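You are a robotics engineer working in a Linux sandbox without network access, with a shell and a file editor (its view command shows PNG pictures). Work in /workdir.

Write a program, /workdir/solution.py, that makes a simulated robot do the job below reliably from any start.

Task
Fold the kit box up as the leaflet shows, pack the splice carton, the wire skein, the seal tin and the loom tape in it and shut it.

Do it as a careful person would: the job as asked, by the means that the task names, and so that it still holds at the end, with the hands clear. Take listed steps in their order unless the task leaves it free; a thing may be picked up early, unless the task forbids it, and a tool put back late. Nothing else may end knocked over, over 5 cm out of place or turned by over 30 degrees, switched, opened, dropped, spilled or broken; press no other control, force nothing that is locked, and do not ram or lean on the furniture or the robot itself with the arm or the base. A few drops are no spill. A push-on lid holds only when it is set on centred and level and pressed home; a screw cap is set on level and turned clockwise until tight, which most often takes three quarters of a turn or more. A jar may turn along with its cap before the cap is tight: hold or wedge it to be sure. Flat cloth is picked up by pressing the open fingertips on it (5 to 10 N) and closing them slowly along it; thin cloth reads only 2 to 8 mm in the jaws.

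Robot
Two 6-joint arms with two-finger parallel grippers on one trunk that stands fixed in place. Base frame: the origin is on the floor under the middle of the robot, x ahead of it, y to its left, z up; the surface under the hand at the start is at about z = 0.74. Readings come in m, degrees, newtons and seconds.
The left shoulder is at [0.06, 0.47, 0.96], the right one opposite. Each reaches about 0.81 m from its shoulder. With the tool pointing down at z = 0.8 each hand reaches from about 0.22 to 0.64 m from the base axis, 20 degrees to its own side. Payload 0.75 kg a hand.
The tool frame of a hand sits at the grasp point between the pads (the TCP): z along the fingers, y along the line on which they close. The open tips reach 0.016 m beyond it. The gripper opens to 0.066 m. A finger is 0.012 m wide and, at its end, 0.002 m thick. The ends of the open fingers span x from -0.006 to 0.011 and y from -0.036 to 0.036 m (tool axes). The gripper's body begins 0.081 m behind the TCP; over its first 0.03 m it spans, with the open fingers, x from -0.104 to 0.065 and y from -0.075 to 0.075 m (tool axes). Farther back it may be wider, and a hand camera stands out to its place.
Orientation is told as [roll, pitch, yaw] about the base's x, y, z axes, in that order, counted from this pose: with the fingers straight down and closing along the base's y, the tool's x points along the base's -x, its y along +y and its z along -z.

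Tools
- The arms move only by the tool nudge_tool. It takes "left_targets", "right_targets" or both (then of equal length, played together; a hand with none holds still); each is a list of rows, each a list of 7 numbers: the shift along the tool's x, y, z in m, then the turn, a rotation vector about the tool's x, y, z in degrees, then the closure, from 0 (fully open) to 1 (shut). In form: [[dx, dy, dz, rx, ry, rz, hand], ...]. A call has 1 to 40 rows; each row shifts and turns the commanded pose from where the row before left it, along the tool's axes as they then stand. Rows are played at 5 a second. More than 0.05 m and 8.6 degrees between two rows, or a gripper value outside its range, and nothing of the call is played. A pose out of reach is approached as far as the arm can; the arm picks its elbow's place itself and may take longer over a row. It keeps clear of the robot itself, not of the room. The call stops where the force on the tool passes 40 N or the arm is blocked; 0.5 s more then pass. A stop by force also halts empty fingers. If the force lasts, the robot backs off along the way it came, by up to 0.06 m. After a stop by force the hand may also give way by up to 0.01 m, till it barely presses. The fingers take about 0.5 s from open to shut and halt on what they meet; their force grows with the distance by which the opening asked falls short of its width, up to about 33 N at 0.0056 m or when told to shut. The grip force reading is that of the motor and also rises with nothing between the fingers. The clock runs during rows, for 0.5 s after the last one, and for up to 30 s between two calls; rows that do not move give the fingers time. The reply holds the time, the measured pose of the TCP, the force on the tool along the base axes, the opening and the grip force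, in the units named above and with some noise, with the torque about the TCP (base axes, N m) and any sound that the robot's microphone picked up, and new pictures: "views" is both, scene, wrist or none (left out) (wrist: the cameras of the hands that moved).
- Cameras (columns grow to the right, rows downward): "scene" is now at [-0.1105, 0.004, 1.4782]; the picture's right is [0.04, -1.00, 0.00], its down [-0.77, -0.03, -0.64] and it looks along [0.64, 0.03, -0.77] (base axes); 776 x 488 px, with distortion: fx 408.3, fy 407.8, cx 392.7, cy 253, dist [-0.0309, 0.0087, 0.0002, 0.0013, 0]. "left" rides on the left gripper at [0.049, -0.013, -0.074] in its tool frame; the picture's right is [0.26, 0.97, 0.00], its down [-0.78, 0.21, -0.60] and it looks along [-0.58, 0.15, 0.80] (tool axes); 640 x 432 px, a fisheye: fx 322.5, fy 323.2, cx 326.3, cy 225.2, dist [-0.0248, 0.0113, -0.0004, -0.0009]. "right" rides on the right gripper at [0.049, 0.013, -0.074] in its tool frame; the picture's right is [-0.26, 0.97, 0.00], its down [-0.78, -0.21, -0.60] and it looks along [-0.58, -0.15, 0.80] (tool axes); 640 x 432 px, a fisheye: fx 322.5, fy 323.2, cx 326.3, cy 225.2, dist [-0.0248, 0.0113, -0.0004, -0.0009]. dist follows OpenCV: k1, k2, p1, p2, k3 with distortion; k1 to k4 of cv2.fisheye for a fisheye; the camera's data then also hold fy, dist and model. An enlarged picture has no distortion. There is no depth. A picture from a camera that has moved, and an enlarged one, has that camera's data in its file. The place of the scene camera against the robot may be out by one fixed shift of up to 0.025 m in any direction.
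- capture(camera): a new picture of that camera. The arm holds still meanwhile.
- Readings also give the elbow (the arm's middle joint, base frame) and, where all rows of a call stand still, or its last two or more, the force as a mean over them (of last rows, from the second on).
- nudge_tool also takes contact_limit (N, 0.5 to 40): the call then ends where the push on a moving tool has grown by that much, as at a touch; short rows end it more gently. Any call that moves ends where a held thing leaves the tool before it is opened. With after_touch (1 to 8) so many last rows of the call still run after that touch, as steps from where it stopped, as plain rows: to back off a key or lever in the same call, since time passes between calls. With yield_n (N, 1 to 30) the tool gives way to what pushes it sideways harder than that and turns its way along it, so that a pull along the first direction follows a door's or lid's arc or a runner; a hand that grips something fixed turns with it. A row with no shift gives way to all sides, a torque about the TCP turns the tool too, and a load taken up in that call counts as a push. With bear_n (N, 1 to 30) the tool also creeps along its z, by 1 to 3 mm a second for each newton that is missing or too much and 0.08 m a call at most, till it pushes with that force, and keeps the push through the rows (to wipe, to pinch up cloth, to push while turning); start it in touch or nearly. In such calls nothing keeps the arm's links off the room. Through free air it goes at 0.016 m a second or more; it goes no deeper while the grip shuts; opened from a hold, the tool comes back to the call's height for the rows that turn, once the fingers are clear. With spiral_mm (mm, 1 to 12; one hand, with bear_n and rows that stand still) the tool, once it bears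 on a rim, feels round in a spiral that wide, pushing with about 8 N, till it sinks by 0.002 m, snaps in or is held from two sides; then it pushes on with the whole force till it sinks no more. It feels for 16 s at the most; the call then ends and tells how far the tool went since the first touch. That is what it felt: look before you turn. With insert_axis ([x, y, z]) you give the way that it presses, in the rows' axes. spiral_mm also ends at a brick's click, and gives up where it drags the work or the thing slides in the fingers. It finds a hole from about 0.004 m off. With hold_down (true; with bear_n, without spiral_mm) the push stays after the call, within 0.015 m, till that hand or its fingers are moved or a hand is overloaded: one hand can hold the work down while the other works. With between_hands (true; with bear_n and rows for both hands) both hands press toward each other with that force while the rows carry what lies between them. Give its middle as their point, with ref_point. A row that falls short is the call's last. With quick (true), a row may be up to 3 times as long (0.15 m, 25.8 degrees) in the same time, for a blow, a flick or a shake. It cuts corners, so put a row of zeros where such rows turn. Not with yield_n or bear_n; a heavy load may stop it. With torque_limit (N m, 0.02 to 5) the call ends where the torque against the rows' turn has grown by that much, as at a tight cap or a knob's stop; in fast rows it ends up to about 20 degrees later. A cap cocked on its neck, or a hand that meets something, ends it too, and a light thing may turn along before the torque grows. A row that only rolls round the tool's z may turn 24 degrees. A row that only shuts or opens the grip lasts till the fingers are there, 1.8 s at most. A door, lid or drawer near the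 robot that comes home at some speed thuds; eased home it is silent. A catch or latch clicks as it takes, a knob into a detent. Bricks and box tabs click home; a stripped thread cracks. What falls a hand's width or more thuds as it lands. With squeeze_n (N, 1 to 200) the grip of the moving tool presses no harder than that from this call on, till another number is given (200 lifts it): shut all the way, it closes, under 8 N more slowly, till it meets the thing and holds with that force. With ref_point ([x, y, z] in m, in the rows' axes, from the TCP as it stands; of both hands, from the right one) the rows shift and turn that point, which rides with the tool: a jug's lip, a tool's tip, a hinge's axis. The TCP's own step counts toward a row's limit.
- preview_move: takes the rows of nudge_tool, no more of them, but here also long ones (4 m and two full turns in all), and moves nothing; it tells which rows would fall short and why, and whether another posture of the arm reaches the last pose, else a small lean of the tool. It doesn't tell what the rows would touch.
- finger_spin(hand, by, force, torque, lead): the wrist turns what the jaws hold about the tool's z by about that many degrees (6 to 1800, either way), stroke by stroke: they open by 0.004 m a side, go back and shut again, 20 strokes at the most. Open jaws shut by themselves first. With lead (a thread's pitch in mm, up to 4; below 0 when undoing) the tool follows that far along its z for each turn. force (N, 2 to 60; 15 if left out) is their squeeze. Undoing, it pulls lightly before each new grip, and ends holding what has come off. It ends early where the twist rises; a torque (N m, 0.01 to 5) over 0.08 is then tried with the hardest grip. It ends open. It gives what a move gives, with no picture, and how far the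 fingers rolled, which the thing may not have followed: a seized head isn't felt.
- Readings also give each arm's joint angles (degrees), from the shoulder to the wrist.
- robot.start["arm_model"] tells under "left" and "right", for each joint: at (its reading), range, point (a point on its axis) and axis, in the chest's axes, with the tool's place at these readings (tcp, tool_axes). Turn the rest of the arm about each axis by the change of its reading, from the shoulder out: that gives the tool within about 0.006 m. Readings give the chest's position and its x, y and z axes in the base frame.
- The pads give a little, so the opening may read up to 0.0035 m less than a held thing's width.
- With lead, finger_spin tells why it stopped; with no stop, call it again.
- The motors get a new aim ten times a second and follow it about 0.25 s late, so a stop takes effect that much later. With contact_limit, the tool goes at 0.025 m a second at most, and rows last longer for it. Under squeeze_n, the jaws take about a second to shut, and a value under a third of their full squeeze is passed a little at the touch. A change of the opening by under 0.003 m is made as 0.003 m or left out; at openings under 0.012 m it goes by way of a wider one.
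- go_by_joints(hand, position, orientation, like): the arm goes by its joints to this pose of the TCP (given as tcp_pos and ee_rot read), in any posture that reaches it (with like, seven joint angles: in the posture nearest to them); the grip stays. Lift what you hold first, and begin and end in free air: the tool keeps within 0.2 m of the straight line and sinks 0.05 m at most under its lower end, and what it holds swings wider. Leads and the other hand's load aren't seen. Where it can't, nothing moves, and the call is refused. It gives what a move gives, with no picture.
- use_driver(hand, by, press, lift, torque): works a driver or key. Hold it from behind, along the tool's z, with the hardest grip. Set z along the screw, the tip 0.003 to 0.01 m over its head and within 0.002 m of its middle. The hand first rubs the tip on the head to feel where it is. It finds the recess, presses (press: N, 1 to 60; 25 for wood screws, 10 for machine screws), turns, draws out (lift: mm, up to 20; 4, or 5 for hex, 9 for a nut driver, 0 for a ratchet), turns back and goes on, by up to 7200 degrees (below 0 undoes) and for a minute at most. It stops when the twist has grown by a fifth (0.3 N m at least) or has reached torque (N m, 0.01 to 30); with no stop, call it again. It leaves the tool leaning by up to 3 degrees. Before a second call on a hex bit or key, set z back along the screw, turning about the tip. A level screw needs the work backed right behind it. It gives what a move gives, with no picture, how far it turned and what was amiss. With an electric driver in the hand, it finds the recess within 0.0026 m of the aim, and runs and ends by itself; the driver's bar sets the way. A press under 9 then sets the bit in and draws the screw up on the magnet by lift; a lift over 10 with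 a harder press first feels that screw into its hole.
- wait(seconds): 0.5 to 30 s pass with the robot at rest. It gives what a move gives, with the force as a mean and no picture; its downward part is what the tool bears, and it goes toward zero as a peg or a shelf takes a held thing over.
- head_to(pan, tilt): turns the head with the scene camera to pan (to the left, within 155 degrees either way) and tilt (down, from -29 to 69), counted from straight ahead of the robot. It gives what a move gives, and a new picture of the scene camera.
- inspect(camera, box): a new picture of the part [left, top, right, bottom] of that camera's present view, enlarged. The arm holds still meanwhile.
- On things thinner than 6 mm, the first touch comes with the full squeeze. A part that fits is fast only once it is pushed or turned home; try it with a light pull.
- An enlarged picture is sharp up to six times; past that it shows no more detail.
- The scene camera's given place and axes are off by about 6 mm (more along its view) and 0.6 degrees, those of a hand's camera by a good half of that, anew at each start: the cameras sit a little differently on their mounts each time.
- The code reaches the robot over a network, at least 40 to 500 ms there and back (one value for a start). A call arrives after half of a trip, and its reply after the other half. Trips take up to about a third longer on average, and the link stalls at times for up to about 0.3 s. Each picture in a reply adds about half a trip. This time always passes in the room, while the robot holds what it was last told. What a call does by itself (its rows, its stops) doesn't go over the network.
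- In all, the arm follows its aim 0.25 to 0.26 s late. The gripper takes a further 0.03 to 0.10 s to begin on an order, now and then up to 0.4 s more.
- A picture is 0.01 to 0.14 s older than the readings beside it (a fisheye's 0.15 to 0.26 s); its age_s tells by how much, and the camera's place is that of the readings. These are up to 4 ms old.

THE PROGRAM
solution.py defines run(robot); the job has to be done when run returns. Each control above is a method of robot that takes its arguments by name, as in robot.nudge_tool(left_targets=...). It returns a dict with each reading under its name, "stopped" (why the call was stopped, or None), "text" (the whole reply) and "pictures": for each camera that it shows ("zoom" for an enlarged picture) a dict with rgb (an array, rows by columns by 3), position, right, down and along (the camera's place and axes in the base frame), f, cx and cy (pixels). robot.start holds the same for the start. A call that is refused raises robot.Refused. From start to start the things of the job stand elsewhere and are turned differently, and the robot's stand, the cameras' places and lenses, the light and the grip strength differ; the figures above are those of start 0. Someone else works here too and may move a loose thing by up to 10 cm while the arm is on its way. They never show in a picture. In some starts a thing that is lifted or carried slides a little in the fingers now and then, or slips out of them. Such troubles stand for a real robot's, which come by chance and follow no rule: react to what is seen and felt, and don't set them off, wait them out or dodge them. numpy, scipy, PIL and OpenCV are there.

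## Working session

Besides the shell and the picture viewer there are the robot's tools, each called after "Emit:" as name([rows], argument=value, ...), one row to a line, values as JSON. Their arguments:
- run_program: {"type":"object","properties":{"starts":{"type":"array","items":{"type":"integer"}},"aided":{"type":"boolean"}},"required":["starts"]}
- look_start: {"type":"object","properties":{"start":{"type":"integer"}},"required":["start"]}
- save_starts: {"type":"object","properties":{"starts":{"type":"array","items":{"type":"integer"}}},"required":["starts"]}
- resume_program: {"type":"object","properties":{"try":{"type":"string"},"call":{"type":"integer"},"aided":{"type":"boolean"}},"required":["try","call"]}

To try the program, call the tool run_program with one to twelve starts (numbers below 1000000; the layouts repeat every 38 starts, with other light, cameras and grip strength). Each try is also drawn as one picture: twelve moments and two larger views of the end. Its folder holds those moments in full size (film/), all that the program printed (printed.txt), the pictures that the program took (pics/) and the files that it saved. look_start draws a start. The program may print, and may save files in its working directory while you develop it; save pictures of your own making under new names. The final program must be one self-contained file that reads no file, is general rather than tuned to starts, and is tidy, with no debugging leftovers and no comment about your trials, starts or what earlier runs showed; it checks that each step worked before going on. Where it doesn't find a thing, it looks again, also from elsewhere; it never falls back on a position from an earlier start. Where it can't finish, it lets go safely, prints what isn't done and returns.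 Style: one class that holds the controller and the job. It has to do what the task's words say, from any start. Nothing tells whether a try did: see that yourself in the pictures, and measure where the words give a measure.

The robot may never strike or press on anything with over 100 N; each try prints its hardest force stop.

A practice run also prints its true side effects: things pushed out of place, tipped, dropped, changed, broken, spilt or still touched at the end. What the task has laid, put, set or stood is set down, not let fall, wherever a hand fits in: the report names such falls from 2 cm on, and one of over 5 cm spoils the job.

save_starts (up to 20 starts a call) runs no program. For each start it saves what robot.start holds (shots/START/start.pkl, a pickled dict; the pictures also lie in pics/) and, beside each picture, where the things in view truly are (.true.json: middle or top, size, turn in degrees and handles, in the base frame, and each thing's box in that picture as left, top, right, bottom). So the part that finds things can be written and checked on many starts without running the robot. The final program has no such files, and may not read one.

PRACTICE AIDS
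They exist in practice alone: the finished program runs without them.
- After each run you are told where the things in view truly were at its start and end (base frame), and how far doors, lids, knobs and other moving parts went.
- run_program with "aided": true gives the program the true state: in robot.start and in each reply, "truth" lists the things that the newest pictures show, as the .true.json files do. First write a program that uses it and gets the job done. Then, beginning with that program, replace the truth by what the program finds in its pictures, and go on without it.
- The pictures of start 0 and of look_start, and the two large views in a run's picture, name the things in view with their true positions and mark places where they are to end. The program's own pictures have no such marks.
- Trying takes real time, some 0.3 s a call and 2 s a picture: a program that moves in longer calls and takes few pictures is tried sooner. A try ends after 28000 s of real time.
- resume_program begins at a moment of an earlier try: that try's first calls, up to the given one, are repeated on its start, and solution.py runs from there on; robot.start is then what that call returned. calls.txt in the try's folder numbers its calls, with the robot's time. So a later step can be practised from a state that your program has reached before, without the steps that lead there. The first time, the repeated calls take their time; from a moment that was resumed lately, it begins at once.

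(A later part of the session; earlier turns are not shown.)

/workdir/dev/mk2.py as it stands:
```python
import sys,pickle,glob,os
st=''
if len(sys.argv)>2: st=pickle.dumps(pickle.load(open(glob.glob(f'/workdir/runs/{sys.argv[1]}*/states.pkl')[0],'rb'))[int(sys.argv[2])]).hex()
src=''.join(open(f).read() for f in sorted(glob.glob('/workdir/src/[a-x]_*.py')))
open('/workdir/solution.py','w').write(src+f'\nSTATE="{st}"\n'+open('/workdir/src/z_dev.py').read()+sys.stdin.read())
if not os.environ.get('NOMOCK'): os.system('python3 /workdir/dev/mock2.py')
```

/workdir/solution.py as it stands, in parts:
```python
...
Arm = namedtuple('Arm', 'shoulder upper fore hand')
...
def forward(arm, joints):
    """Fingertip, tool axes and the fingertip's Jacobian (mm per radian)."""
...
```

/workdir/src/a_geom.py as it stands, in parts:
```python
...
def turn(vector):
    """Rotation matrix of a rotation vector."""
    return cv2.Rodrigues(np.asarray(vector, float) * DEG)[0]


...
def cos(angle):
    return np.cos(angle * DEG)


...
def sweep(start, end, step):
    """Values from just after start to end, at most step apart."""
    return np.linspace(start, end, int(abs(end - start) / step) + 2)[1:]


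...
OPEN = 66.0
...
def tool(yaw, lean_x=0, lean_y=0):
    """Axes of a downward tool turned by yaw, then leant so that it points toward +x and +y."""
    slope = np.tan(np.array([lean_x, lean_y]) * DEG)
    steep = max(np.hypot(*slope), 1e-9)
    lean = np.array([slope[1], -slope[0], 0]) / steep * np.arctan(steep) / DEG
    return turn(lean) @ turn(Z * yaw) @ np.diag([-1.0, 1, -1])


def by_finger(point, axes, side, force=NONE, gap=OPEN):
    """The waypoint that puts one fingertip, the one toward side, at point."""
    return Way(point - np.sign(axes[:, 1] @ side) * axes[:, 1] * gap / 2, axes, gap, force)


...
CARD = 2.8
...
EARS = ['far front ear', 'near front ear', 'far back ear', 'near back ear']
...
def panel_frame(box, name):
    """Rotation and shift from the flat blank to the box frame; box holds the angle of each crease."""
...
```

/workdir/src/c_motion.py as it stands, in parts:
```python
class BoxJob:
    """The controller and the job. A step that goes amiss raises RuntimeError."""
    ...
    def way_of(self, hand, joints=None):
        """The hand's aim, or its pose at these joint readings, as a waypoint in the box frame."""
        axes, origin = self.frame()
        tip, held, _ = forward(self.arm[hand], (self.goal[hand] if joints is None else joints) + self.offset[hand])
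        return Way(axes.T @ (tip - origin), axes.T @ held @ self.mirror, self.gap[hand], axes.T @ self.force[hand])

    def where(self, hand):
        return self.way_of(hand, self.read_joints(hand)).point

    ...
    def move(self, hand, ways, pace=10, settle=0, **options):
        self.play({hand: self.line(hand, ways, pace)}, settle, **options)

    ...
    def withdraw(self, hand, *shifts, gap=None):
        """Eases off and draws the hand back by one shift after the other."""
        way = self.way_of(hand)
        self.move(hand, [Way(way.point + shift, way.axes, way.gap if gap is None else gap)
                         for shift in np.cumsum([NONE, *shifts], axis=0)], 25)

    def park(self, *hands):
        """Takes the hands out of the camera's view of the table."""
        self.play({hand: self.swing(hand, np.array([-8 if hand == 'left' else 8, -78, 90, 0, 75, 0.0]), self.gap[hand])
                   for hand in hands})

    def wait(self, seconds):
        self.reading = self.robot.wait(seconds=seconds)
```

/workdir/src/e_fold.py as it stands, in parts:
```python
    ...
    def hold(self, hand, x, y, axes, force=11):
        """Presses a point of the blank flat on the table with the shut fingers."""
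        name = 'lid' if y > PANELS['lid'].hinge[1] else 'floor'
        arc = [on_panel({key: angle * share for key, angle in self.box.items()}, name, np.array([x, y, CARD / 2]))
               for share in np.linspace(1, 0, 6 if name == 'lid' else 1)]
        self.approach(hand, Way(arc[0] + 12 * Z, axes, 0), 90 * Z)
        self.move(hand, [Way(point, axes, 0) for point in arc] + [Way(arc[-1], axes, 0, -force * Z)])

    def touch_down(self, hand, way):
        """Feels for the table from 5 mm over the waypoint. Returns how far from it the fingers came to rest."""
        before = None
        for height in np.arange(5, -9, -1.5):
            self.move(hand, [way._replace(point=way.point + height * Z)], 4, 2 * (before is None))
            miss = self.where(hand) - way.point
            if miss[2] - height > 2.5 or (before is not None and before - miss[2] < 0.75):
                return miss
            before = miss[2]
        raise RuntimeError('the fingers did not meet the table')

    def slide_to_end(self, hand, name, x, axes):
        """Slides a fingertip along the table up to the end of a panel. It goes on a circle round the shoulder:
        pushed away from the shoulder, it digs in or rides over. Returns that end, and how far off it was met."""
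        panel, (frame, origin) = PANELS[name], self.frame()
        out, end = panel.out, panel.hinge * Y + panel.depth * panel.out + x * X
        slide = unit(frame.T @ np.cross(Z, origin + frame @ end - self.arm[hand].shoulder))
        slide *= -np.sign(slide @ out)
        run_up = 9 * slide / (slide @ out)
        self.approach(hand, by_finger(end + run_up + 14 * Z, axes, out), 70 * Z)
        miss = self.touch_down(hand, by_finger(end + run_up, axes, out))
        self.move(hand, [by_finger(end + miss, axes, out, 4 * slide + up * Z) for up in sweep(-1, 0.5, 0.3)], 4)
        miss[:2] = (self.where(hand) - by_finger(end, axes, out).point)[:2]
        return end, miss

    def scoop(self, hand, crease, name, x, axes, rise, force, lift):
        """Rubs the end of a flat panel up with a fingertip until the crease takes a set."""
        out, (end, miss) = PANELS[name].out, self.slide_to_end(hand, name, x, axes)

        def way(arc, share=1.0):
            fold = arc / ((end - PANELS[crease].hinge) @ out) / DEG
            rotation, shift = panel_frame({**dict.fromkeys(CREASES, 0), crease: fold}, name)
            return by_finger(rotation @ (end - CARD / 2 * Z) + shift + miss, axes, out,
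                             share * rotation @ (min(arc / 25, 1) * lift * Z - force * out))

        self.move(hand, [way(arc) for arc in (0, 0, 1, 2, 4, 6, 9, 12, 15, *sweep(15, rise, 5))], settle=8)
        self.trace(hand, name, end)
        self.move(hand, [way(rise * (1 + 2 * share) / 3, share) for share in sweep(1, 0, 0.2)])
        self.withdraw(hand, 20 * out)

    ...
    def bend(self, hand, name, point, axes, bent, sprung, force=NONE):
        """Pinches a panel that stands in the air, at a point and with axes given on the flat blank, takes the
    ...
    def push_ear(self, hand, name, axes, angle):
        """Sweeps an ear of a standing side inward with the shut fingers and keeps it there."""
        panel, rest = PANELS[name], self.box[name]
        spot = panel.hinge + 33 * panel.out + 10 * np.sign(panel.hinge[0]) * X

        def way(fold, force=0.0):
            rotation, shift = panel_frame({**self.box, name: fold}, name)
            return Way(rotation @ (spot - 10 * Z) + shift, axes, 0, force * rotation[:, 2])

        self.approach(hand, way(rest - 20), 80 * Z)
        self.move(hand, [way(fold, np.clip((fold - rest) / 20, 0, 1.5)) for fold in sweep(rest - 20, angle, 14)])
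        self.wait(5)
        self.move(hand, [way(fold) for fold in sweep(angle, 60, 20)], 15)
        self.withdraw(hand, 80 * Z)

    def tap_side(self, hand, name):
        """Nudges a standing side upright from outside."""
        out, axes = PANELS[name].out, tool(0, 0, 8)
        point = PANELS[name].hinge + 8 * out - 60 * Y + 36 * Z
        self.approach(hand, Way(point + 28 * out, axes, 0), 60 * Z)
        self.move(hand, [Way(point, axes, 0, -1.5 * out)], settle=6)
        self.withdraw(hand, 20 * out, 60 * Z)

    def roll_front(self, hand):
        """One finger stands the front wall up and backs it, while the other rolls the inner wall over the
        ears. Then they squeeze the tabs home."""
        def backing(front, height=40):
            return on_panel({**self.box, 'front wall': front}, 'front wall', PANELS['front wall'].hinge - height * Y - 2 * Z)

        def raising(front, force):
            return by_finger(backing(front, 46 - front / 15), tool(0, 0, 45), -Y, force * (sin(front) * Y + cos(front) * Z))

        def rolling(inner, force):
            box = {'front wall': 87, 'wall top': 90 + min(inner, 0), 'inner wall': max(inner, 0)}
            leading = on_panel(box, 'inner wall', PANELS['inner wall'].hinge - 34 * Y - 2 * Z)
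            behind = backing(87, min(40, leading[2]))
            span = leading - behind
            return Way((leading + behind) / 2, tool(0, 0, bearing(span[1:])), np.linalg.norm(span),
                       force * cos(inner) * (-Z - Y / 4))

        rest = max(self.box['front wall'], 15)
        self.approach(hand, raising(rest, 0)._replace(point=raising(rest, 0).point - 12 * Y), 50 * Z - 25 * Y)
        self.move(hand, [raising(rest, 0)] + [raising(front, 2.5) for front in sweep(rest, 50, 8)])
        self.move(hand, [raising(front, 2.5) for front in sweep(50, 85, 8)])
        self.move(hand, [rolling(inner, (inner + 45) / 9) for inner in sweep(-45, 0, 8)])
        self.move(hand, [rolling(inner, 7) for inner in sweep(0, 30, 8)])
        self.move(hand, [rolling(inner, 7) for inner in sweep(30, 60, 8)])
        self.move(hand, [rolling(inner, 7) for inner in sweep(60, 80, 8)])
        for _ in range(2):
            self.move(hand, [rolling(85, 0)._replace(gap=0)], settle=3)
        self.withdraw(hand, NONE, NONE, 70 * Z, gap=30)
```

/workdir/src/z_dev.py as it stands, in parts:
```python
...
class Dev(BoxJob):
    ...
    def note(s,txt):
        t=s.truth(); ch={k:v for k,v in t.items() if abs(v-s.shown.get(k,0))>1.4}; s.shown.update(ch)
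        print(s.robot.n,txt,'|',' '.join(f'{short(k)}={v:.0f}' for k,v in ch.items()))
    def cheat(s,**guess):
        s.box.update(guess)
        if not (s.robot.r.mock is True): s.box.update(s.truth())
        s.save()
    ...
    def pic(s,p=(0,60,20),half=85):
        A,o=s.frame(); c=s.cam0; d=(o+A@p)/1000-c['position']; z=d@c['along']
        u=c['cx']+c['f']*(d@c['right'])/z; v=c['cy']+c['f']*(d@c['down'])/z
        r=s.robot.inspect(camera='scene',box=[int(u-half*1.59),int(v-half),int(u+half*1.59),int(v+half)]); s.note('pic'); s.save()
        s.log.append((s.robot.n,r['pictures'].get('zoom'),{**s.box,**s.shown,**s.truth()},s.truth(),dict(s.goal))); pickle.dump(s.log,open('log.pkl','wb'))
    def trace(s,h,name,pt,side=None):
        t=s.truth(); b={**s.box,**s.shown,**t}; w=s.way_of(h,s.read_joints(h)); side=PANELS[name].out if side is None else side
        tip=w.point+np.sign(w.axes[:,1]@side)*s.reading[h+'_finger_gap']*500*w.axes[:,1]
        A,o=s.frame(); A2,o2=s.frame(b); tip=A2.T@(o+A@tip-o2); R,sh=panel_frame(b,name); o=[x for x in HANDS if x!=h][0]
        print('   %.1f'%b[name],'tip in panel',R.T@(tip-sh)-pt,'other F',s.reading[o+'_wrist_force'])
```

View /workdir/dev/m.png

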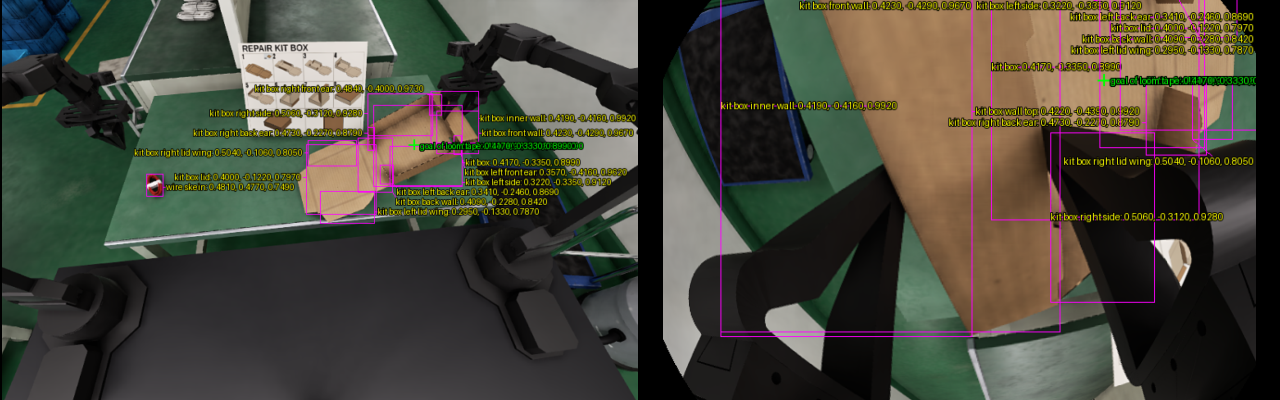

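```bash
cd /workdir; python3 - <<'E'
p='src/e_fold.py'; s=open(p).read()
s=s.replace("hinge - 34 * Y - 2 * Z","hinge - 29 * Y - 2 * Z").replace("force * cos(inner) * (-Z - Y / 4))","2 * Y - force * cos(inner) * Z)").replace("raising(front, 2.5) for front in sweep(50, 85, 8)","raising(front, 3.2) for front in sweep(50, 85, 8)").replace("70 * Z, gap=30)","70 * Z, gap=OPEN)")
open(p,'w').write(s)
E
python3 dev/mk2.py 053 113 <<'E'
def run(robot):
    j=Dev(robot,23); F,B=j.front,j.rear
    try: j.roll_front(F)
    except RuntimeError as e: j.pic((0,-80,30),40); return
    j.withdraw(B,100*Z); j.park(F,B); j.pic((0,-50,20),50); j.cheat()
E
```

```text
mock ok
```

Emit:
resume_program(try="runs/053_start23", call=113, aided=true)

```text
start 23: the program ran to its end; ended at 291 s after 7 calls; force stops 1, the hardest at 44 N; side effects: rk box is still touched; rk box front is still touched; rk box inner is still touched; picture: runs/055_start23/film.png
truly, at the start (base frame, m): kit box middle [0.432, -0.057, 0.741], turned -1.0 degrees; splice carton middle [0.453, -0.357, 0.75], turned 33.0 degrees; kit box inside top [0.432, -0.056, 0.743], turned -1.0 degrees; wire skein middle [0.481, 0.477, 0.749], turned 26.0 degrees; seal tin middle [0.55, -0.429, 0.749], turned 114.0 degrees; loom tape middle [0.636, -0.446, 0.749], turned 163.0 degrees; kit box left back ear middle [0.319, 0.066, 0.741], turned to 0.0 degrees (shut 90.0, open 0.0); kit box back wall middle [0.435, 0.063, 0.741], turned to -0.0 degrees (shut 90.0, open 0.0); kit box left side middle [0.316, -0.054, 0.741], turned to 0.0 degrees (shut 90.0, open 0.0); kit box inner wall middle [0.427, -0.232, 0.741], turned to 0.0 degrees (shut 90.0, open 0.0); kit box left lid wing middle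 [0.332, 0.185, 0.741], turned to 0.0 degrees (shut 90.0, open 0.0); kit box wall top middle [0.428, -0.206, 0.741], turned to -0.0 degrees (shut 90.0, open 0.0); kit box lid middle [0.438, 0.179, 0.741], turned to 0.0 degrees (shut 90.0, open 0.0); kit box left front ear middle [0.313, -0.177, 0.741], turned to -0.0 degrees (shut 90.0, open 0.0); kit box front wall middle [0.429, -0.178, 0.741], turned to -0.0 degrees (shut 90.0, open 0.0); kit box right back ear middle [0.55, 0.06, 0.741], turned to 0.0 degrees (shut 90.0, open 0.0)
truly, at the end (base frame, m): kit box middle [0.43, -0.052, 0.741], turned -2.0 degrees; splice carton middle [0.453, -0.357, 0.75], turned 33.0 degrees; kit box inside top [0.43, -0.05, 0.743], turned -2.0 degrees; wire skein middle [0.481, 0.477, 0.749], turned 26.0 degrees; seal tin middle [0.55, -0.429, 0.749], turned 114.0 degrees; loom tape middle [0.636, -0.446, 0.749], turned 163.0 degrees; kit box wall top middle [0.426, -0.145, 0.79], turned to 89.2 degrees (shut 90.0, open 0.0); kit box inner wall middle [0.428, -0.119, 0.787], turned to 7.5 degrees (shut 90.0, open 0.0); kit box front wall middle [0.426, -0.149, 0.766], turned to 89.0 degrees (shut 90.0, open 0.0); kit box back wall middle [0.435, 0.069, 0.742], turned to 0.0 degrees (shut 90.0, open 0.0); kit box left back ear middle [0.369, 0.048, 0.765], turned to 82.7 degrees (shut 90.0, open 0.0); kit box left front ear middle [0.364, -0.136, 0.765], turned to 103.0 degrees (shut 90.0, open 0.0); kit box right front ear middle [0.491, -0.136, 0.765], turned to 113.2 degrees (shut 90.0, open 0.0); kit box right back ear middle [0.499, 0.046, 0.765], turned to 75.6 degrees (shut 90.0, open 0.0); kit box left side middle [0.339, -0.048, 0.766], turned to 90.1 degrees (shut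 90.0, open 0.0); kit box right side middle [0.521, -0.055, 0.766], turned to 91.1 degrees (shut 90.0, open 0.0)
truly, parts that move: kit box left back ear turns from 90 (shut) to 0 (open) degrees: 0 at the start, 0 to 82.7 on the way, 82.7 at the end; kit box back wall turns from 90 (shut) to 0 (open) degrees: -0 at the start, -0 to 0.1 on the way, 0 at the end; kit box left side turns from 90 (shut) to 0 (open) degrees: 0 at the start, 0 to 90.5 on the way, 90.1 at the end; kit box inner wall turns from 90 (shut) to 0 (open) degrees: 0 at the start, 0 to 9.8 on the way, 7.5 at the end; kit box left lid wing turns from 90 (shut) to 0 (open) degrees: 0 at the start, 0 to 0 on the way, 0 at the end; kit box wall top turns from 90 (shut) to 0 (open) degrees: -0 at the start, -0 to 89.2 on the way, 89.2 at the end; kit box lid turns from 90 (shut) to 0 (open) degrees: 0 at the start, 0 to 0 on the way, 0 at the end; kit box left front ear turns from 90 (shut) to 0 (open) degrees: -0 at the start, -0 to 108.8 on the way, 103 at the end
115 roll_f r 2,-102,54 e2,0,-2 F0,-3,-3 g66.1 | fW=45
116 roll_f r 2,-77,66 e2,1,1 F-2,-5,3 g66.1 | wT=54 fW=84 ffE=96 nfE=91
117 roll_f r -1,-79,49 e-1,3,2 F-2,-3,10 g40.1 | wT=75 iW=9 fW=91 nfE=109 ffE=118 nS=86 fS=85
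118 roll_f r 0,-78,50 e0,5,11 F-6,-6,20 g35.6 | wT=87 nfE=107 nS=90 fS=92
119 roll_f r 1,-78,50 e0,0,0 F-1,0,8 g38.2 !!['stops so far: 1, the hardest at 44 N', 'stopped in row 4 (right hand): the force on the tool passed its limit at 44 N (the readings are from after the stop); the commanded pose is now the measured one'] | wT=89 fW=88 nfE=103 ffE=114
120 pic |
```

```bash
cd /workdir; python3 - <<'E'
p='src/e_fold.py'; s=open(p).read()
s=s.replace("hinge - 29 * Y - 2 * Z","hinge - 31 * Y - 2 * Z").replace("2 * Y - force * cos(inner) * Z)","Y - force * cos(inner) * Z)").replace("self.wait(5)","self.wait(2.5)").replace("sweep(angle, 60, 20)","sweep(angle, 45, 20)")
a=s.index("    def tap_side("); b=s.index("    def roll_front("); s=s[:a]+s[b:]
open(p,'w').write(s)
E
python3 dev/mk2.py 045 60 <<'E'
def run(robot):
    j=Dev(robot,23); F,B=j.front,j.rear; j.box.update({'far side':79,'near side':84}); j.verbose=False
    j.hold(F,0,-50,tool(-70,10,25)); j.cheat()
    for n,a in zip(EARS[2:],(tool(0,12,-15),tool(0,0,-10))):
        j.push_ear(B,n,a,135); j.cheat(**{n:75}); j.note('rest')
    j.withdraw(F,100*Z); j.park(F)
    j.hold(B,0,55,tool(70,10,-22),13); j.cheat()
    for n in EARS[:2]:
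        j.push_ear(F,n,tool(0,0,8),115); j.cheat(**{n:65}); j.note('rest')
    j.scoop(F,'front wall','inner wall',0,tool(0,0,12),50,8,2.4); j.cheat(**{'front wall':5}); j.note('rest')
    j.scoop(F,'front wall','inner wall',0,tool(0,0,28),115,4,2.4); j.cheat(**{'front wall':30,'wall top':12}); j.note('rest')
    assert j.box['front wall']>15
    j.bend(F,'inner wall',-168*Y-10*X,turn(X*90)@tool(0),{'front wall':5,'wall top':116,'inner wall':4},{'front wall':20,'wall top':60,'inner wall':0},2*Y)
    j.cheat(**{'front wall':20,'wall top':60}); j.note('rest'); j.verbose=True
    try: j.roll_front(F)
    except RuntimeError as e: j.pic((0,-80,30),40); return
    j.withdraw(B,100*Z); j.park(F,B); j.pic((0,-50,20),50); j.cheat()
E
```

```text
mock ok
```

Emit:
resume_program(try="runs/045_start23", call=60, aided=true)

```text
start 23: the program crashed; ended at 238 s after 42 calls; force stops 0; side effects: rk box is still touched; picture: runs/056_start23/film.png
truly, at the start (base frame, m): kit box middle [0.432, -0.057, 0.741], turned -1.0 degrees; splice carton middle [0.453, -0.357, 0.75], turned 33.0 degrees; kit box inside top [0.432, -0.056, 0.743], turned -1.0 degrees; wire skein middle [0.481, 0.477, 0.749], turned 26.0 degrees; seal tin middle [0.55, -0.429, 0.749], turned 114.0 degrees; loom tape middle [0.636, -0.446, 0.749], turned 163.0 degrees; kit box left back ear middle [0.319, 0.066, 0.741], turned to 0.0 degrees (shut 90.0, open 0.0); kit box back wall middle [0.435, 0.063, 0.741], turned to -0.0 degrees (shut 90.0, open 0.0); kit box left side middle [0.316, -0.054, 0.741], turned to 0.0 degrees (shut 90.0, open 0.0); kit box inner wall middle [0.427, -0.232, 0.741], turned to 0.0 degrees (shut 90.0, open 0.0); kit box left lid wing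 middle [0.332, 0.185, 0.741], turned to 0.0 degrees (shut 90.0, open 0.0); kit box wall top middle [0.428, -0.206, 0.741], turned to -0.0 degrees (shut 90.0, open 0.0); kit box lid middle [0.438, 0.179, 0.741], turned to 0.0 degrees (shut 90.0, open 0.0); kit box left front ear middle [0.313, -0.177, 0.741], turned to -0.0 degrees (shut 90.0, open 0.0); kit box front wall middle [0.429, -0.178, 0.741], turned to -0.0 degrees (shut 90.0, open 0.0); kit box right back ear middle [0.55, 0.06, 0.741], turned to 0.0 degrees (shut 90.0, open 0.0)
truly, at the end (base frame, m): kit box middle [0.433, -0.052, 0.741], turned -3.0 degrees; splice carton middle [0.453, -0.357, 0.75], turned 33.0 degrees; kit box inside top [0.433, -0.05, 0.743], turned -3.0 degrees; wire skein middle [0.481, 0.477, 0.749], turned 26.0 degrees; seal tin middle [0.55, -0.429, 0.749], turned 114.0 degrees; loom tape middle [0.636, -0.446, 0.749], turned 163.0 degrees; kit box back wall middle [0.439, 0.069, 0.742], turned to 0.0 degrees (shut 90.0, open 0.0); kit box inner wall middle [0.425, -0.227, 0.744], turned to 1.3 degrees (shut 90.0, open 0.0); kit box left back ear middle [0.37, 0.051, 0.768], turned to 75.8 degrees (shut 90.0, open 0.0); kit box wall top middle [0.426, -0.2, 0.742], turned to 2.7 degrees (shut 90.0, open 0.0); kit box right back ear middle [0.509, 0.048, 0.77], turned to 68.4 degrees (shut 90.0, open 0.0); kit box front wall middle [0.427, -0.172, 0.742], turned to 0.7 degrees (shut 90.0, open 0.0); kit box left side middle [0.339, -0.047, 0.766], turned to 84.2 degrees (shut 90.0, open 0.0); kit box right front ear middle [0.499, -0.164, 0.77], turned to 57.7 degrees (shut 90.0, open 0.0); kit box left front ear middle [0.361, -0.153, 0.768], turned to 66.4 degrees (shut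 90.0, open 0.0); kit box right side middle [0.529, -0.057, 0.765], turned to 79.4 degrees (shut 90.0, open 0.0)
truly, parts that move: kit box left back ear turns from 90 (shut) to 0 (open) degrees: 0 at the start, -7.5 to 135.4 on the way, 75.8 at the end; kit box back wall turns from 90 (shut) to 0 (open) degrees: -0 at the start, -0 to -0 on the way, 0 at the end; kit box left side turns from 90 (shut) to 0 (open) degrees: 0 at the start, 0 to 88.7 on the way, 84.2 at the end; kit box inner wall turns from 90 (shut) to 0 (open) degrees: 0 at the start, -0.9 to 1.3 on the way, 1.3 at the end; kit box left lid wing turns from 90 (shut) to 0 (open) degrees: 0 at the start, 0 to 0 on the way, 0 at the end; kit box wall top turns from 90 (shut) to 0 (open) degrees: -0 at the start, -0 to 2.7 on the way, 2.7 at the end; kit box lid turns from 90 (shut) to 0 (open) degrees: 0 at the start, 0 to 0 on the way, -0 at the end; kit box left front ear turns from 90 (shut) to 0 (open) degrees: -0 at the start, -3.4 to 120.4 on the way, 66.4 at the end
67 rest | nS=84 fbE=68 fS=75
72 rest | nS=78 nbE=76 X=433
81 rest | ffE=58 fS=79
86 rest | nfE=66 nS=84
   -0.9 tip in panel [-15.9  38.8  51.6] other F [0.1, 1.3, 19.8]
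95 rest | Y=-52
   1.3 tip in panel [-8.2 62.1 93.7] other F [0.1, 0.5, 19.9]
102 rest | wT=3 YA=-3
Traceback (most recent call last):
  File "solution.py", line 546, in run
    assert j.box['front wall']>15
           ^^^^^^^^^^^^^^^^^^^^^^
AssertionError
```

```bash
cd /workdir; python3 - <<'E'
import pickle,runpy,numpy as np
M=runpy.run_path('solution.py'); globals().update(M)
for run,rng in(('056',range(87,103)),('049',range(92,108))):
    S=pickle.load(open(f'runs/{run}_start23/states.pkl','rb'))
    for n in rng:
        s=S[n]; a=Arm(*s['arm_']['right']); off=s['offset']['right']
        def tip(q):
            p,R,_=forward(a,q+off); return p-33*R[:,1]-(0,0,740)
        print(run,n,tip(s['meas']['right']),'goal',tip(s['goal']['right']),'sent',tip(s['sent']['right']),s['sense']['right'][:3])
E
```

```text
056 87 [ 431.4 -261.3   13.9] goal [ 429.  -260.4   14. ] sent [ 426.7 -262.3    9.9] [-1.  1.  1.]
056 88 [ 430.9 -261.6    4.7] goal [ 429.  -260.4    5. ] sent [ 426.7 -262.3    0.9] [-1.  1.  1.]
056 89 [ 431.  -261.4    3.7] goal [ 429.  -260.4    3.5] sent [ 426.7 -262.3   -0.6] [-1.  1.  1.]
056 90 [ 430.8 -261.7    2.8] goal [ 429.  -260.4    2. ] sent [ 426.7 -262.3   -2.1] [-1.  1.  1.]
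056 91 [ 430.9 -261.7    2.7] goal [ 429.  -260.4    0.5] sent [ 426.7 -262.3   -3.6] [-1.  1.  1.]
056 92 [ 422.4 -248.5    3. ] goal [ 425.5 -252.4    2.6] sent [ 420.2 -233.    12.1] [ 1. -1. -1.]
056 93 [ 409.4 -208.5   53.6] goal [ 422.7 -236.9   50.7] sent [ 413.  -206.9   62.6] [ 1. -1. -1.]
056 94 [ 422.5 -247.6   19.4] goal [ 422.2 -247.3   19.2] sent [ 420.  -249.2   15. ] [-1.  1.  1.]
056 95 [ 422.9 -266.3   20.2] goal [ 421.2 -267.3   19.2] sent [ 423.2 -266.9   25. ] [-1. -1.  1.]
056 96 [ 431.7 -257.8   14.4] goal [ 429.2 -257.6   14. ] sent [ 426.9 -259.7    9.8] [-1.  1.  1.]
056 97 [ 431.  -257.7    4.9] goal [ 429.2 -257.6    5. ] sent [ 427.8 -259.4    1.3] [-1.   1.   0.6]
056 98 [ 430.9 -257.6    4.8] goal [ 429.2 -257.6    3.5] sent [ 428.1 -259.3   -0.1] [-1.   1.   0.5]
056 99 [ 424.  -246.4    3.9] goal [ 425.5 -248.3    4.7] sent [ 420.6 -230.8   12.6] [ 1.  -1.  -0.6]
056 100 [ 418.6 -178.    94.4] goal [ 426.7 -188.6   96.8] sent [ 417.5 -176.7   93.6] [ 1.  1. -1.]
056 101 [ 424.5 -237.4   41.5] goal [ 424.2 -239.6   42.2] sent [ 422.2 -241.6   37.9] [-1.  1.  1.]
056 102 [ 422.7 -257.5   41.4] goal [ 423.2 -259.6   42.2] sent [ 422.9 -259.6   47.5] [-1. -1.  1.]
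049 92 [ 429.7 -258.9   15.4] goal [ 428.3 -260.    14. ] sent [ 425.1 -260.3    9.9] [1. 1. 1.]
049 93 [ 428.3 -258.5    6.7] goal [ 428.3 -260.     5. ] sent [ 425.  -260.3    0.9] [1. 1. 1.]
049 94 [ 427.6 -259.1    3.5] goal [ 428.3 -260.     3.5] sent [ 425.  -260.4   -0.6] [1. 1. 1.]
049 95 [ 428.3 -258.7    2.4] goal [ 428.3 -260.     2. ] sent [ 425.  -260.4   -2.1] [1. 1. 1.]
049 96 [ 428.4 -258.8    2.4] goal [ 428.3 -260.     0.5] sent [ 425.  -260.4   -3.6] [1. 1. 1.]
049 97 [ 422.7 -248.3    2.5] goal [ 423.  -249.6    2.2] sent [ 419.4 -229.7   11.9] [ 1. -1. -1.]
049 98 [ 423.3 -226.9   53.2] goal [ 422.8 -236.7   50.4] sent [ 412.9 -206.5   62.3] [ 1. -1. -1.]
049 99 [ 423.3 -247.8   18.8] goal [ 422.5 -247.1   18.8] sent [ 420.3 -249.    14.7] [-1.  1.  1.]
049 100 [ 422.2 -269.    18.2] goal [ 421.8 -267.1   18.8] sent [ 423.8 -266.7   24.8] [-1. -1.  1.]
049 101 [ 428.  -258.3   14.3] goal [ 427.7 -258.1   14. ] sent [ 425.4 -260.2    9.8] [-1.  1.  1.]
049 102 [ 427.5 -258.4    4.4] goal [ 427.7 -258.1    5. ] sent [ 426.3 -259.9    1.3] [-1.   1.   0.6]
049 103 [ 427.9 -258.3    4.3] goal [ 427.7 -258.1    3.5] sent [ 426.6 -259.8   -0. ] [-1.   1.   0.5]
049 104 [ 414.8 -239.9    2.9] goal [ 422.4 -249.     4.1] sent [ 417.6 -231.7   11.9] [ 1.  -1.  -0.5]
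049 105 [ 409.2 -177.    91.5] goal [ 416.6 -182.    96.2] sent [ 407.4 -170.7   93.1] [ 1.  1. -1.]
049 106 [ 414.5 -233.4   41. ] goal [ 414.7 -233.1   41.6] sent [ 412.7 -235.1   37.3] [-1.  1.  1.]
049 107 [ 413.  -253.5   40.5] goal [ 413.9 -253.1   41.6] sent [ 413.5 -253.1   46.7] [-1. -1.  1.]
```

```bash
cd /workdir; python3 - <<'E'
p='src/e_fold.py'; s=open(p).read()
a=s.index("    def touch_down("); b=s.index("    def slide_to_end(")
s=s[:a]+'''    def touch_down(self, hand, way):
        """Feels for the table at the waypoint. Returns how far from it the fingers came to rest."""
        for height in (0, -3, -6, -9, -12):
            self.move(hand, [way._replace(point=way.point + height * Z)], 4)
            miss = self.where(hand) - way.point
            if miss[2] - height > 3.5:
                return miss
        raise RuntimeError('the fingers did not meet the table')

'''+s[b:]
s=s.replace("for up in sweep(-1, 0.5, 0.3)","for up in sweep(-2.6, -1, 0.3)").replace("*sweep(15, rise, 5))], settle=8)","*sweep(15, rise, 5))], settle=2)")
open(p,'w').write(s)
E
python3 dev/mk2.py 056 86 <<'E'
def run(robot):
    j=Dev(robot,23); F,B=j.front,j.rear
    name='inner wall'; crease='front wall'; out=-Y; axes=tool(-8,4,8)
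    end,miss=j.slide_to_end(F,name,0,axes); print(miss); j.verbose=False
    def way(r,force=11):
        rotation, shift = panel_frame({**j.box, crease: r/1.745}, name)
        return by_finger(rotation @ (end - CARD / 2 * Z) + shift + miss, axes, out, rotation @ (min(r / 18-1, 1.6) * Z - force * out))
    j.trace(F,name,end)
    for part in ([0,0],[1,2,4,6],[9,12,15,18],[22,26,30],[35,40],[45,50],[55,60]):
        j.move(F,[way(r) for r in part]); j.trace(F,name,end); j.note('')
    j.move(F,[way(60*(1+2*s)/3,11*s) for s in sweep(1,0,.2)]); j.withdraw(F,25*out); j.cheat(**{crease:25}); j.note('rest')
E
```

```text
mock ok
```

Emit:
resume_program(try="runs/056_start23", call=86, aided=true)

```text
start 23: the program ran to its end; ended at 220 s after 13 calls; force stops 0; side effects: rk box is still touched; picture: runs/057_start23/film.png
truly, at the start (base frame, m): kit box middle [0.432, -0.057, 0.741], turned -1.0 degrees; splice carton middle [0.453, -0.357, 0.75], turned 33.0 degrees; kit box inside top [0.432, -0.056, 0.743], turned -1.0 degrees; wire skein middle [0.481, 0.477, 0.749], turned 26.0 degrees; seal tin middle [0.55, -0.429, 0.749], turned 114.0 degrees; loom tape middle [0.636, -0.446, 0.749], turned 163.0 degrees; kit box left back ear middle [0.319, 0.066, 0.741], turned to 0.0 degrees (shut 90.0, open 0.0); kit box back wall middle [0.435, 0.063, 0.741], turned to -0.0 degrees (shut 90.0, open 0.0); kit box left side middle [0.316, -0.054, 0.741], turned to 0.0 degrees (shut 90.0, open 0.0); kit box inner wall middle [0.427, -0.232, 0.741], turned to 0.0 degrees (shut 90.0, open 0.0); kit box left lid wing middle [0.332, 0.185, 0.741], turned to 0.0 degrees (shut 90.0, open 0.0); kit box wall top middle [0.428, -0.206, 0.741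], turned to -0.0 degrees (shut 90.0, open 0.0); kit box lid middle [0.438, 0.179, 0.741], turned to 0.0 degrees (shut 90.0, open 0.0); kit box left front ear middle [0.313, -0.177, 0.741], turned to -0.0 degrees (shut 90.0, open 0.0); kit box front wall middle [0.429, -0.178, 0.741], turned to -0.0 degrees (shut 90.0, open 0.0); kit box right back ear middle [0.55, 0.06, 0.741], turned to 0.0 degrees (shut 90.0, open 0.0)
truly, at the end (base frame, m): kit box middle [0.434, -0.049, 0.741], turned -3.0 degrees; splice carton middle [0.453, -0.357, 0.75], turned 33.0 degrees; kit box inside top [0.434, -0.047, 0.743], turned -3.0 degrees; wire skein middle [0.481, 0.477, 0.749], turned 26.0 degrees; seal tin middle [0.55, -0.429, 0.749], turned 114.0 degrees; loom tape middle [0.636, -0.446, 0.749], turned 163.0 degrees; kit box inner wall middle [0.424, -0.224, 0.743], turned to -1.5 degrees (shut 90.0, open 0.0); kit box back wall middle [0.441, 0.072, 0.741], turned to 0.0 degrees (shut 90.0, open 0.0); kit box wall top middle [0.426, -0.197, 0.742], turned to 3.2 degrees (shut 90.0, open 0.0); kit box left back ear middle [0.372, 0.055, 0.768], turned to 75.8 degrees (shut 90.0, open 0.0); kit box right back ear middle [0.511, 0.05, 0.77], turned to 68.4 degrees (shut 90.0, open 0.0); kit box front wall middle [0.427, -0.17, 0.742], turned to 0.0 degrees (shut 90.0, open 0.0); kit box right front ear middle [0.499, -0.162, 0.77], turned to 57.6 degrees (shut 90.0, open 0.0); kit box left side middle [0.34, -0.044, 0.766], turned to 84.2 degrees (shut 90.0, open 0.0); kit box left front ear middle [0.361, -0.15, 0.768], turned to 66.4 degrees (shut 90.0, open 0.0); kit box right side middle [0.53, -0.055, 0.765], turned to 79.3 degrees (shut 90.0, open 0.0)
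truly, parts that move: kit box left back ear turns from 90 (shut) to 0 (open) degrees: 0 at the start, -7.5 to 135.4 on the way, 75.8 at the end; kit box back wall turns from 90 (shut) to 0 (open) degrees: -0 at the start, -0 to -0 on the way, 0 at the end; kit box left side turns from 90 (shut) to 0 (open) degrees: 0 at the start, 0 to 88.7 on the way, 84.2 at the end; kit box inner wall turns from 90 (shut) to 0 (open) degrees: 0 at the start, -1.5 to 14.2 on the way, -1.5 at the end; kit box left lid wing turns from 90 (shut) to 0 (open) degrees: 0 at the start, 0 to 0 on the way, 0 at the end; kit box wall top turns from 90 (shut) to 0 (open) degrees: -0 at the start, -0 to 16.4 on the way, 3.2 at the end; kit box lid turns from 90 (shut) to 0 (open) degrees: 0 at the start, 0 to 0 on the way, -0 at the end; kit box left front ear turns from 90 (shut) to 0 (open) degrees: -0 at the start, -3.4 to 120.4 on the way, 66.4 at the end
88 touch_ r 12,-175,7 e1,-1,2 F-5,-4,11 g66.1 | nfE=66 nS=84
89 touch_ r 12,-175,7 e1,-1,5 F-8,-5,18 g66.1 | 
90 slide_ r 2,-163,7 e-4,3,0 F-2,-6,0 g66.1 | Y=-54 YA=-3
[-2.7  1.1  2.1]
   0.0 tip in panel [-0.8 -0.   0.7] other F [1.4, -0.3, 19.8]
   0.1 tip in panel [-0.9 -0.2  0.4] other F [-3.0, 4.9, 22.1]
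91  | Y=-50
   0.1 tip in panel [-0.7 -0.2  0.6] other F [-2.5, 6.5, 24.4]
92  | fW=3
   7.0 tip in panel [-0.5 -0.8  0.3] other F [-2.4, 5.7, 23.9]
93  | iW=7 wT=8 fW=4
   11.1 tip in panel [-0.9 -0.8  0.3] other F [-1.2, 5.6, 23.1]
94  | iW=11 wT=12 fW=7
   14.2 tip in panel [-1.  -1.   0.1] other F [-2.4, 5.0, 24.0]
95  | iW=14 wT=16 fW=10
   -1.5 tip in panel [-23.7  39.5  48.5] other F [-1.1, 3.5, 21.0]
96  | fW=0 wT=3 iW=-2
   -1.5 tip in panel [-21.7  40.3  55.5] other F [-0.9, 3.1, 21.5]
97  | 
99 rest |
```

```bash
cd /workdir; python3 dev/mk2.py 056 86 <<'E'
def run(robot):
    j=Dev(robot,23); F,B=j.front,j.rear
    name='inner wall'; crease='front wall'; out=-Y; a0=np.array([6,-3,10]); a1=np.array([-10,22,22]); axes=tool(*a0); j.verbose=False
    end,miss=j.slide_to_end(F,name,0,axes); print(miss)
    def way(r,force=6):
        rotation, shift = panel_frame({**j.box, crease: r/1.745}, name); A=tool(*(a0+(a1-a0)*np.clip((r-6)/14,0,1)))
        return by_finger(rotation @ (end - CARD / 2 * Z) + shift + miss+6*(A[:,0]-axes[:,0])-np.clip((r-30)/6,0,10)*Z, A, out, rotation @ (min(r / 12, 2.4) * Z - force * out))
    j.trace(F,name,end)
    for part in ([0,0,1,2,4,6],[8,10,12,14],[16,18,20],[25,30,35],[40,45,50],[56,62,68],[75,82,89],[96,103,110]):
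        j.move(F,[way(r,np.interp(r,[20,70],[6,3])) for r in part]); j.trace(F,name,end); j.note('')
    j.move(F,[way(110*(1+2*s)/3,3*s) for s in sweep(1,0,.2)]); j.withdraw(F,25*out); j.cheat(**{crease:25}); j.note('rest')
E
```

```text
mock okWARN 93 ['move'] {'sing': 10}  [array([ 32., -54., 110.,  46.,  10.,  -2.])]
WARN 94 ['move'] {'sing': 10}  [array([ 33., -56., 109.,  32.,  11.,  12.])]
WARN 95 ['move'] {'sing': 12}  [array([ 34., -57., 108.,  23.,  13.,  22.])]
WARN 96 ['move'] {'sing': 14}  [array([ 35., -59., 107.,  15.,  15.,  31.])]
WARN 97 ['move'] {'sing': 16}  [array([ 37., -59., 104.,   9.,  18.,  39.])]
WARN 99 ['move'] {'sing': 12}  [array([ 33., -56., 109.,  31.,  12.,  14.])]
WARN 100 ['withdraw', 'move'] {'sing': 12}  [array([ 29., -58., 112.,  44.,  12.,  -3.])]
```

Emit:
resume_program(try="runs/056_start23", call=86, aided=true)

```text
start 23: the program ran to its end; ended at 223 s after 14 calls; force stops 0; side effects: rk box is still touched; picture: runs/058_start23/film.png
truly, at the start (base frame, m): kit box middle [0.432, -0.057, 0.741], turned -1.0 degrees; splice carton middle [0.453, -0.357, 0.75], turned 33.0 degrees; kit box inside top [0.432, -0.056, 0.743], turned -1.0 degrees; wire skein middle [0.481, 0.477, 0.749], turned 26.0 degrees; seal tin middle [0.55, -0.429, 0.749], turned 114.0 degrees; loom tape middle [0.636, -0.446, 0.749], turned 163.0 degrees; kit box left back ear middle [0.319, 0.066, 0.741], turned to 0.0 degrees (shut 90.0, open 0.0); kit box back wall middle [0.435, 0.063, 0.741], turned to -0.0 degrees (shut 90.0, open 0.0); kit box left side middle [0.316, -0.054, 0.741], turned to 0.0 degrees (shut 90.0, open 0.0); kit box inner wall middle [0.427, -0.232, 0.741], turned to 0.0 degrees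 (shut 90.0, open 0.0); kit box left lid wing middle [0.332, 0.185, 0.741], turned to 0.0 degrees (shut 90.0, open 0.0); kit box wall top middle [0.428, -0.206, 0.741], turned to -0.0 degrees (shut 90.0, open 0.0); kit box lid middle [0.438, 0.179, 0.741], turned to 0.0 degrees (shut 90.0, open 0.0); kit box left front ear middle [0.313, -0.177, 0.741], turned to -0.0 degrees (shut 90.0, open 0.0); kit box front wall middle [0.429, -0.178, 0.741], turned to -0.0 degrees (shut 90.0, open 0.0); kit box right back ear middle [0.55, 0.06, 0.741], turned to 0.0 degrees (shut 90.0, open 0.0)
truly, at the end (base frame, m): kit box middle [0.434, -0.052, 0.741], turned -2.0 degrees; splice carton middle [0.453, -0.357, 0.75], turned 33.0 degrees; kit box inside top [0.434, -0.05, 0.743], turned -2.0 degrees; wire skein middle [0.481, 0.477, 0.749], turned 26.0 degrees; seal tin middle [0.55, -0.429, 0.749], turned 114.0 degrees; loom tape middle [0.636, -0.446, 0.749], turned 163.0 degrees; kit box inner wall middle [0.428, -0.227, 0.745], turned to -1.5 degrees (shut 90.0, open 0.0); kit box back wall middle [0.439, 0.069, 0.741], turned to 0.0 degrees (shut 90.0, open 0.0); kit box wall top middle [0.429, -0.2, 0.742], turned to 8.2 degrees (shut 90.0, open 0.0); kit box left back ear middle [0.37, 0.05, 0.768], turned to 75.8 degrees (shut 90.0, open 0.0); kit box right back ear middle [0.509, 0.049, 0.77], turned to 68.5 degrees (shut 90.0, open 0.0); kit box front wall middle [0.43, -0.173, 0.742], turned to 0.1 degrees (shut 90.0, open 0.0); kit box left side middle [0.34, -0.049, 0.766], turned to 84.2 degrees (shut 90.0, open 0.0); kit box left front ear middle [0.363, -0.154, 0.768], turned to 66.4 degrees (shut 90.0, open 0.0); kit box right front ear middle [0.502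, -0.163, 0.77], turned to 57.7 degrees (shut 90.0, open 0.0); kit box right side middle [0.53, -0.055, 0.765], turned to 79.4 degrees (shut 90.0, open 0.0)
truly, parts that move: kit box left back ear turns from 90 (shut) to 0 (open) degrees: 0 at the start, 0 to 75.9 on the way, 75.8 at the end; kit box back wall turns from 90 (shut) to 0 (open) degrees: -0 at the start, -0 to -0 on the way, 0 at the end; kit box left side turns from 90 (shut) to 0 (open) degrees: 0 at the start, 0 to 84.2 on the way, 84.2 at the end; kit box inner wall turns from 90 (shut) to 0 (open) degrees: 0 at the start, -1.5 to 14.4 on the way, -1.5 at the end; kit box left lid wing turns from 90 (shut) to 0 (open) degrees: 0 at the start, 0 to 0 on the way, 0 at the end; kit box wall top turns from 90 (shut) to 0 (open) degrees: -0 at the start, -0 to 29.6 on the way, 8.2 at the end; kit box lid turns from 90 (shut) to 0 (open) degrees: 0 at the start, 0 to 0 on the way, -0 at the end; kit box left front ear turns from 90 (shut) to 0 (open) degrees: -0 at the start, -0 to 66.5 on the way, 66.4 at the end
[3.2 1.3 2.3]
   0.0 tip in panel [4.2 1.  1.7] other F [0.3, 1.4, 20.2]
   0.4 tip in panel [3.7 0.8 1.4] other F [0.2, 1.2, 21.1]
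91  | fW=2 nfE=66 nS=84 Y=-53
   2.2 tip in panel [3.4 0.  1.4] other F [0.6, 1.4, 21.2]
92  | iW=2 wT=3
   4.9 tip in panel [ 3.  -1.9  1.7] other F [-2.0, 4.2, 21.7]
93  | iW=5 wT=5 fW=4
   10.5 tip in panel [ 3.3 -2.1  1. ] other F [-0.8, 2.3, 21.3]
94  | iW=10 wT=11 fW=7
   13.2 tip in panel [ 2.9 -2.9  0.3] other F [-0.8, 2.3, 20.8]
95  | iW=13 wT=14 fW=12 Y=-52
   14.4 tip in panel [ 3.  -3.2 -0.6] other F [-1.1, 0.7, 20.4]
96  | wT=30 fW=14
   -1.5 tip in panel [-6.6 40.6 64.1] other F [0.9, 0.6, 19.4]
97  | fW=0 wT=8 iW=-2
   -1.5 tip in panel [-6.6 54.1 78.1] other F [0.3, 0.6, 19.9]
98  | 
100 rest |
```

```bash
cd /workdir; python3 dev/mk2.py 056 86 <<'E'
def run(robot):
    j=Dev(robot,23); F,B=j.front,j.rear
    name='inner wall'; crease='front wall'; out=-Y; j.verbose=False
    def ax(r): return turn(Z*np.interp(r,[16,20],[-7,8]))@turn(X*np.interp(r,[4,16],[10,22]))@turn(Y*np.interp(r,[4,16],[-2,28]))@tool(0)
    axes=ax(0)
    end,miss=j.slide_to_end(F,name,0,axes); print(miss)
    def way(r,force=6):
        rotation, shift = panel_frame({**j.box, crease: r/1.745}, name); A=ax(r)
        return by_finger(rotation @ (end - CARD / 2 * Z) + shift + miss-6*(A[:,0]-axes[:,0])-np.clip((r-30)/6,0,10)*Z, A, out, rotation @ (min(r / 12, 2.4) * Z - force * out))
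    j.trace(F,name,end)
    for part in ([0,0,1,2,4],[6,8,10,12,14,16],[18,20],[25,30,35],[40,45,50],[56,62,68],[75,82,89],[96,103,110]):
        j.move(F,[way(r,np.interp(r,[20,70],[6,3])) for r in part]); j.trace(F,name,end); j.note('')
    j.move(F,[way(110*(1+2*s)/3,3*s) for s in sweep(1,0,.2)]); j.withdraw(F,25*out); j.cheat(**{crease:25}); j.note('rest')
E
```

```text
mock ok
```

Emit:
resume_program(try="runs/056_start23", call=86, aided=true)

```text
start 23: the program ran to its end; ended at 223 s after 14 calls; force stops 0; side effects: rk box is still touched; picture: runs/059_start23/film.png
truly, at the start (base frame, m): kit box middle [0.432, -0.057, 0.741], turned -1.0 degrees; splice carton middle [0.453, -0.357, 0.75], turned 33.0 degrees; kit box inside top [0.432, -0.056, 0.743], turned -1.0 degrees; wire skein middle [0.481, 0.477, 0.749], turned 26.0 degrees; seal tin middle [0.55, -0.429, 0.749], turned 114.0 degrees; loom tape middle [0.636, -0.446, 0.749], turned 163.0 degrees; kit box left back ear middle [0.319, 0.066, 0.741], turned to 0.0 degrees (shut 90.0, open 0.0); kit box back wall middle [0.435, 0.063, 0.741], turned to -0.0 degrees (shut 90.0, open 0.0); kit box left side middle [0.316, -0.054, 0.741], turned to 0.0 degrees (shut 90.0, open 0.0); kit box inner wall middle [0.427, -0.232, 0.741], turned to 0.0 degrees (shut 90.0, open 0.0); kit box left lid wing middle [0.332, 0.185, 0.741], turned to 0.0 degrees (shut 90.0, open 0.0); kit box wall top middle [0.428, -0.206, 0.741], turned to -0.0 degrees (shut 90.0, open 0.0); kit box lid middle [0.438, 0.179, 0.741], turned to 0.0 degrees (shut 90.0, open 0.0); kit box left front ear middle [0.313, -0.177, 0.741], turned to -0.0 degrees (shut 90.0, open 0.0); kit box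 front wall middle [0.429, -0.178, 0.741], turned to -0.0 degrees (shut 90.0, open 0.0); kit box right back ear middle [0.55, 0.06, 0.741], turned to 0.0 degrees (shut 90.0, open 0.0)
truly, at the end (base frame, m): kit box middle [0.433, -0.053, 0.741], turned -3.0 degrees; splice carton middle [0.453, -0.357, 0.75], turned 33.0 degrees; kit box inside top [0.433, -0.051, 0.743], turned -3.0 degrees; wire skein middle [0.481, 0.477, 0.749], turned 26.0 degrees; seal tin middle [0.55, -0.429, 0.749], turned 114.0 degrees; loom tape middle [0.636, -0.446, 0.749], turned 163.0 degrees; kit box inner wall middle [0.424, -0.221, 0.774], turned to 1.4 degrees (shut 90.0, open 0.0); kit box wall top middle [0.426, -0.196, 0.762], turned to 1.4 degrees (shut 90.0, open 0.0); kit box back wall middle [0.439, 0.068, 0.741], turned to 0.0 degrees (shut 90.0, open 0.0); kit box left back ear middle [0.365, 0.051, 0.772], turned to 75.8 degrees (shut 90.0, open 0.0); kit box front wall middle [0.427, -0.171, 0.751], turned to 23.2 degrees (shut 90.0, open 0.0); kit box right back ear middle [0.515, 0.046, 0.773], turned to 68.5 degrees (shut 90.0, open 0.0); kit box right front ear middle [0.505, -0.165, 0.773], turned to 57.7 degrees (shut 90.0, open 0.0); kit box left front ear middle [0.355, -0.154, 0.772], turned to 66.4 degrees (shut 90.0, open 0.0); kit box left side middle [0.335, -0.048, 0.765], turned to 74.0 degrees (shut 90.0, open 0.0); kit box right side middle [0.533, -0.058, 0.764], turned to 68.0 degrees (shut 90.0, open 0.0)
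truly, parts that move: kit box left back ear turns from 90 (shut) to 0 (open) degrees: 0 at the start, 0 to 75.9 on the way, 75.8 at the end; kit box back wall turns from 90 (shut) to 0 (open) degrees: -0 at the start, -0 to -0 on the way, 0 at the end; kit box left side turns from 90 (shut) to 0 (open) degrees: 0 at the start, 0 to 84.2 on the way, 74 at the end; kit box inner wall turns from 90 (shut) to 0 (open) degrees: 0 at the start, 0 to 12.2 on the way, 1.4 at the end; kit box left lid wing turns from 90 (shut) to 0 (open) degrees: 0 at the start, 0 to 0 on the way, 0 at the end; kit box wall top turns from 90 (shut) to 0 (open) degrees: -0 at the start, -0 to 13.5 on the way, 1.4 at the end; kit box lid turns from 90 (shut) to 0 (open) degrees: 0 at the start, 0 to 0 on the way, -0 at the end; kit box left front ear turns from 90 (shut) to 0 (open) degrees: -0 at the start, -0 to 75.5 on the way, 66.4 at the end
[-2.6  1.2  2. ]
   -0.0 tip in panel [-0.5  0.2  0.5] other F [0.6, 1.3, 20.2]
   0.0 tip in panel [-0.9  0.4  0.5] other F [0.2, 1.2, 21.1]
91  | nfE=66 nS=84 Y=-53
   3.2 tip in panel [-0.4  3.4  0.6] other F [-0.1, 2.4, 21.5]
92  | iW=3 wT=4 fW=5
   4.7 tip in panel [-0.4  2.4  0.7] other F [-0.7, 2.2, 21.3]
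93  | iW=5 wT=5 fW=6
   8.2 tip in panel [-0.7  1.9  0.8] other F [0.8, 1.6, 20.2]
94  | iW=8 wT=9 fW=11
   10.3 tip in panel [-0.6  1.6  1.1] other F [-0.3, 1.5, 20.3]
95  | iW=10 wT=12 fW=15
   12.2 tip in panel [-0.7  1.4  1.5] other F [0.3, 1.2, 19.2]
96  | iW=12 wT=14 fW=22 nS=82 fS=78
   11.4 tip in panel [-3.1  9.3  0.7] other F [0.7, 0.8, 19.6]
97  | fW=38 nfE=70 ffE=62 nS=76 fS=70 YA=-3
   9.3 tip in panel [-3.5 10.1  1.7] other F [-0.7, 0.8, 19.8]
98  | iW=9 wT=11 fW=52 nfE=76 ffE=72 nS=74 fS=68
100 rest | iW=1 wT=1 fW=23 ffE=58 nfE=66
```

```bash
cd /workdir; python3 dev/mk2.py 056 86 <<'E'
def run(robot):
    j=Dev(robot,23); F,B=j.front,j.rear; j.verbose=False
    n='near front ear'; j.box[n]=66
    for t in (2.5,6,15,30):
        Dev.wait=lambda s,_:(BoxJob.wait(s,t),s.note('held %g'%t))
        j.push_ear(F,n,tool(0,0,8),115); j.cheat(); j.note('rest')
    BoxJob.wait(j,20); j.move(F,[j.way_of(F)]); j.note('later')
E
```

```text
mock ok
```

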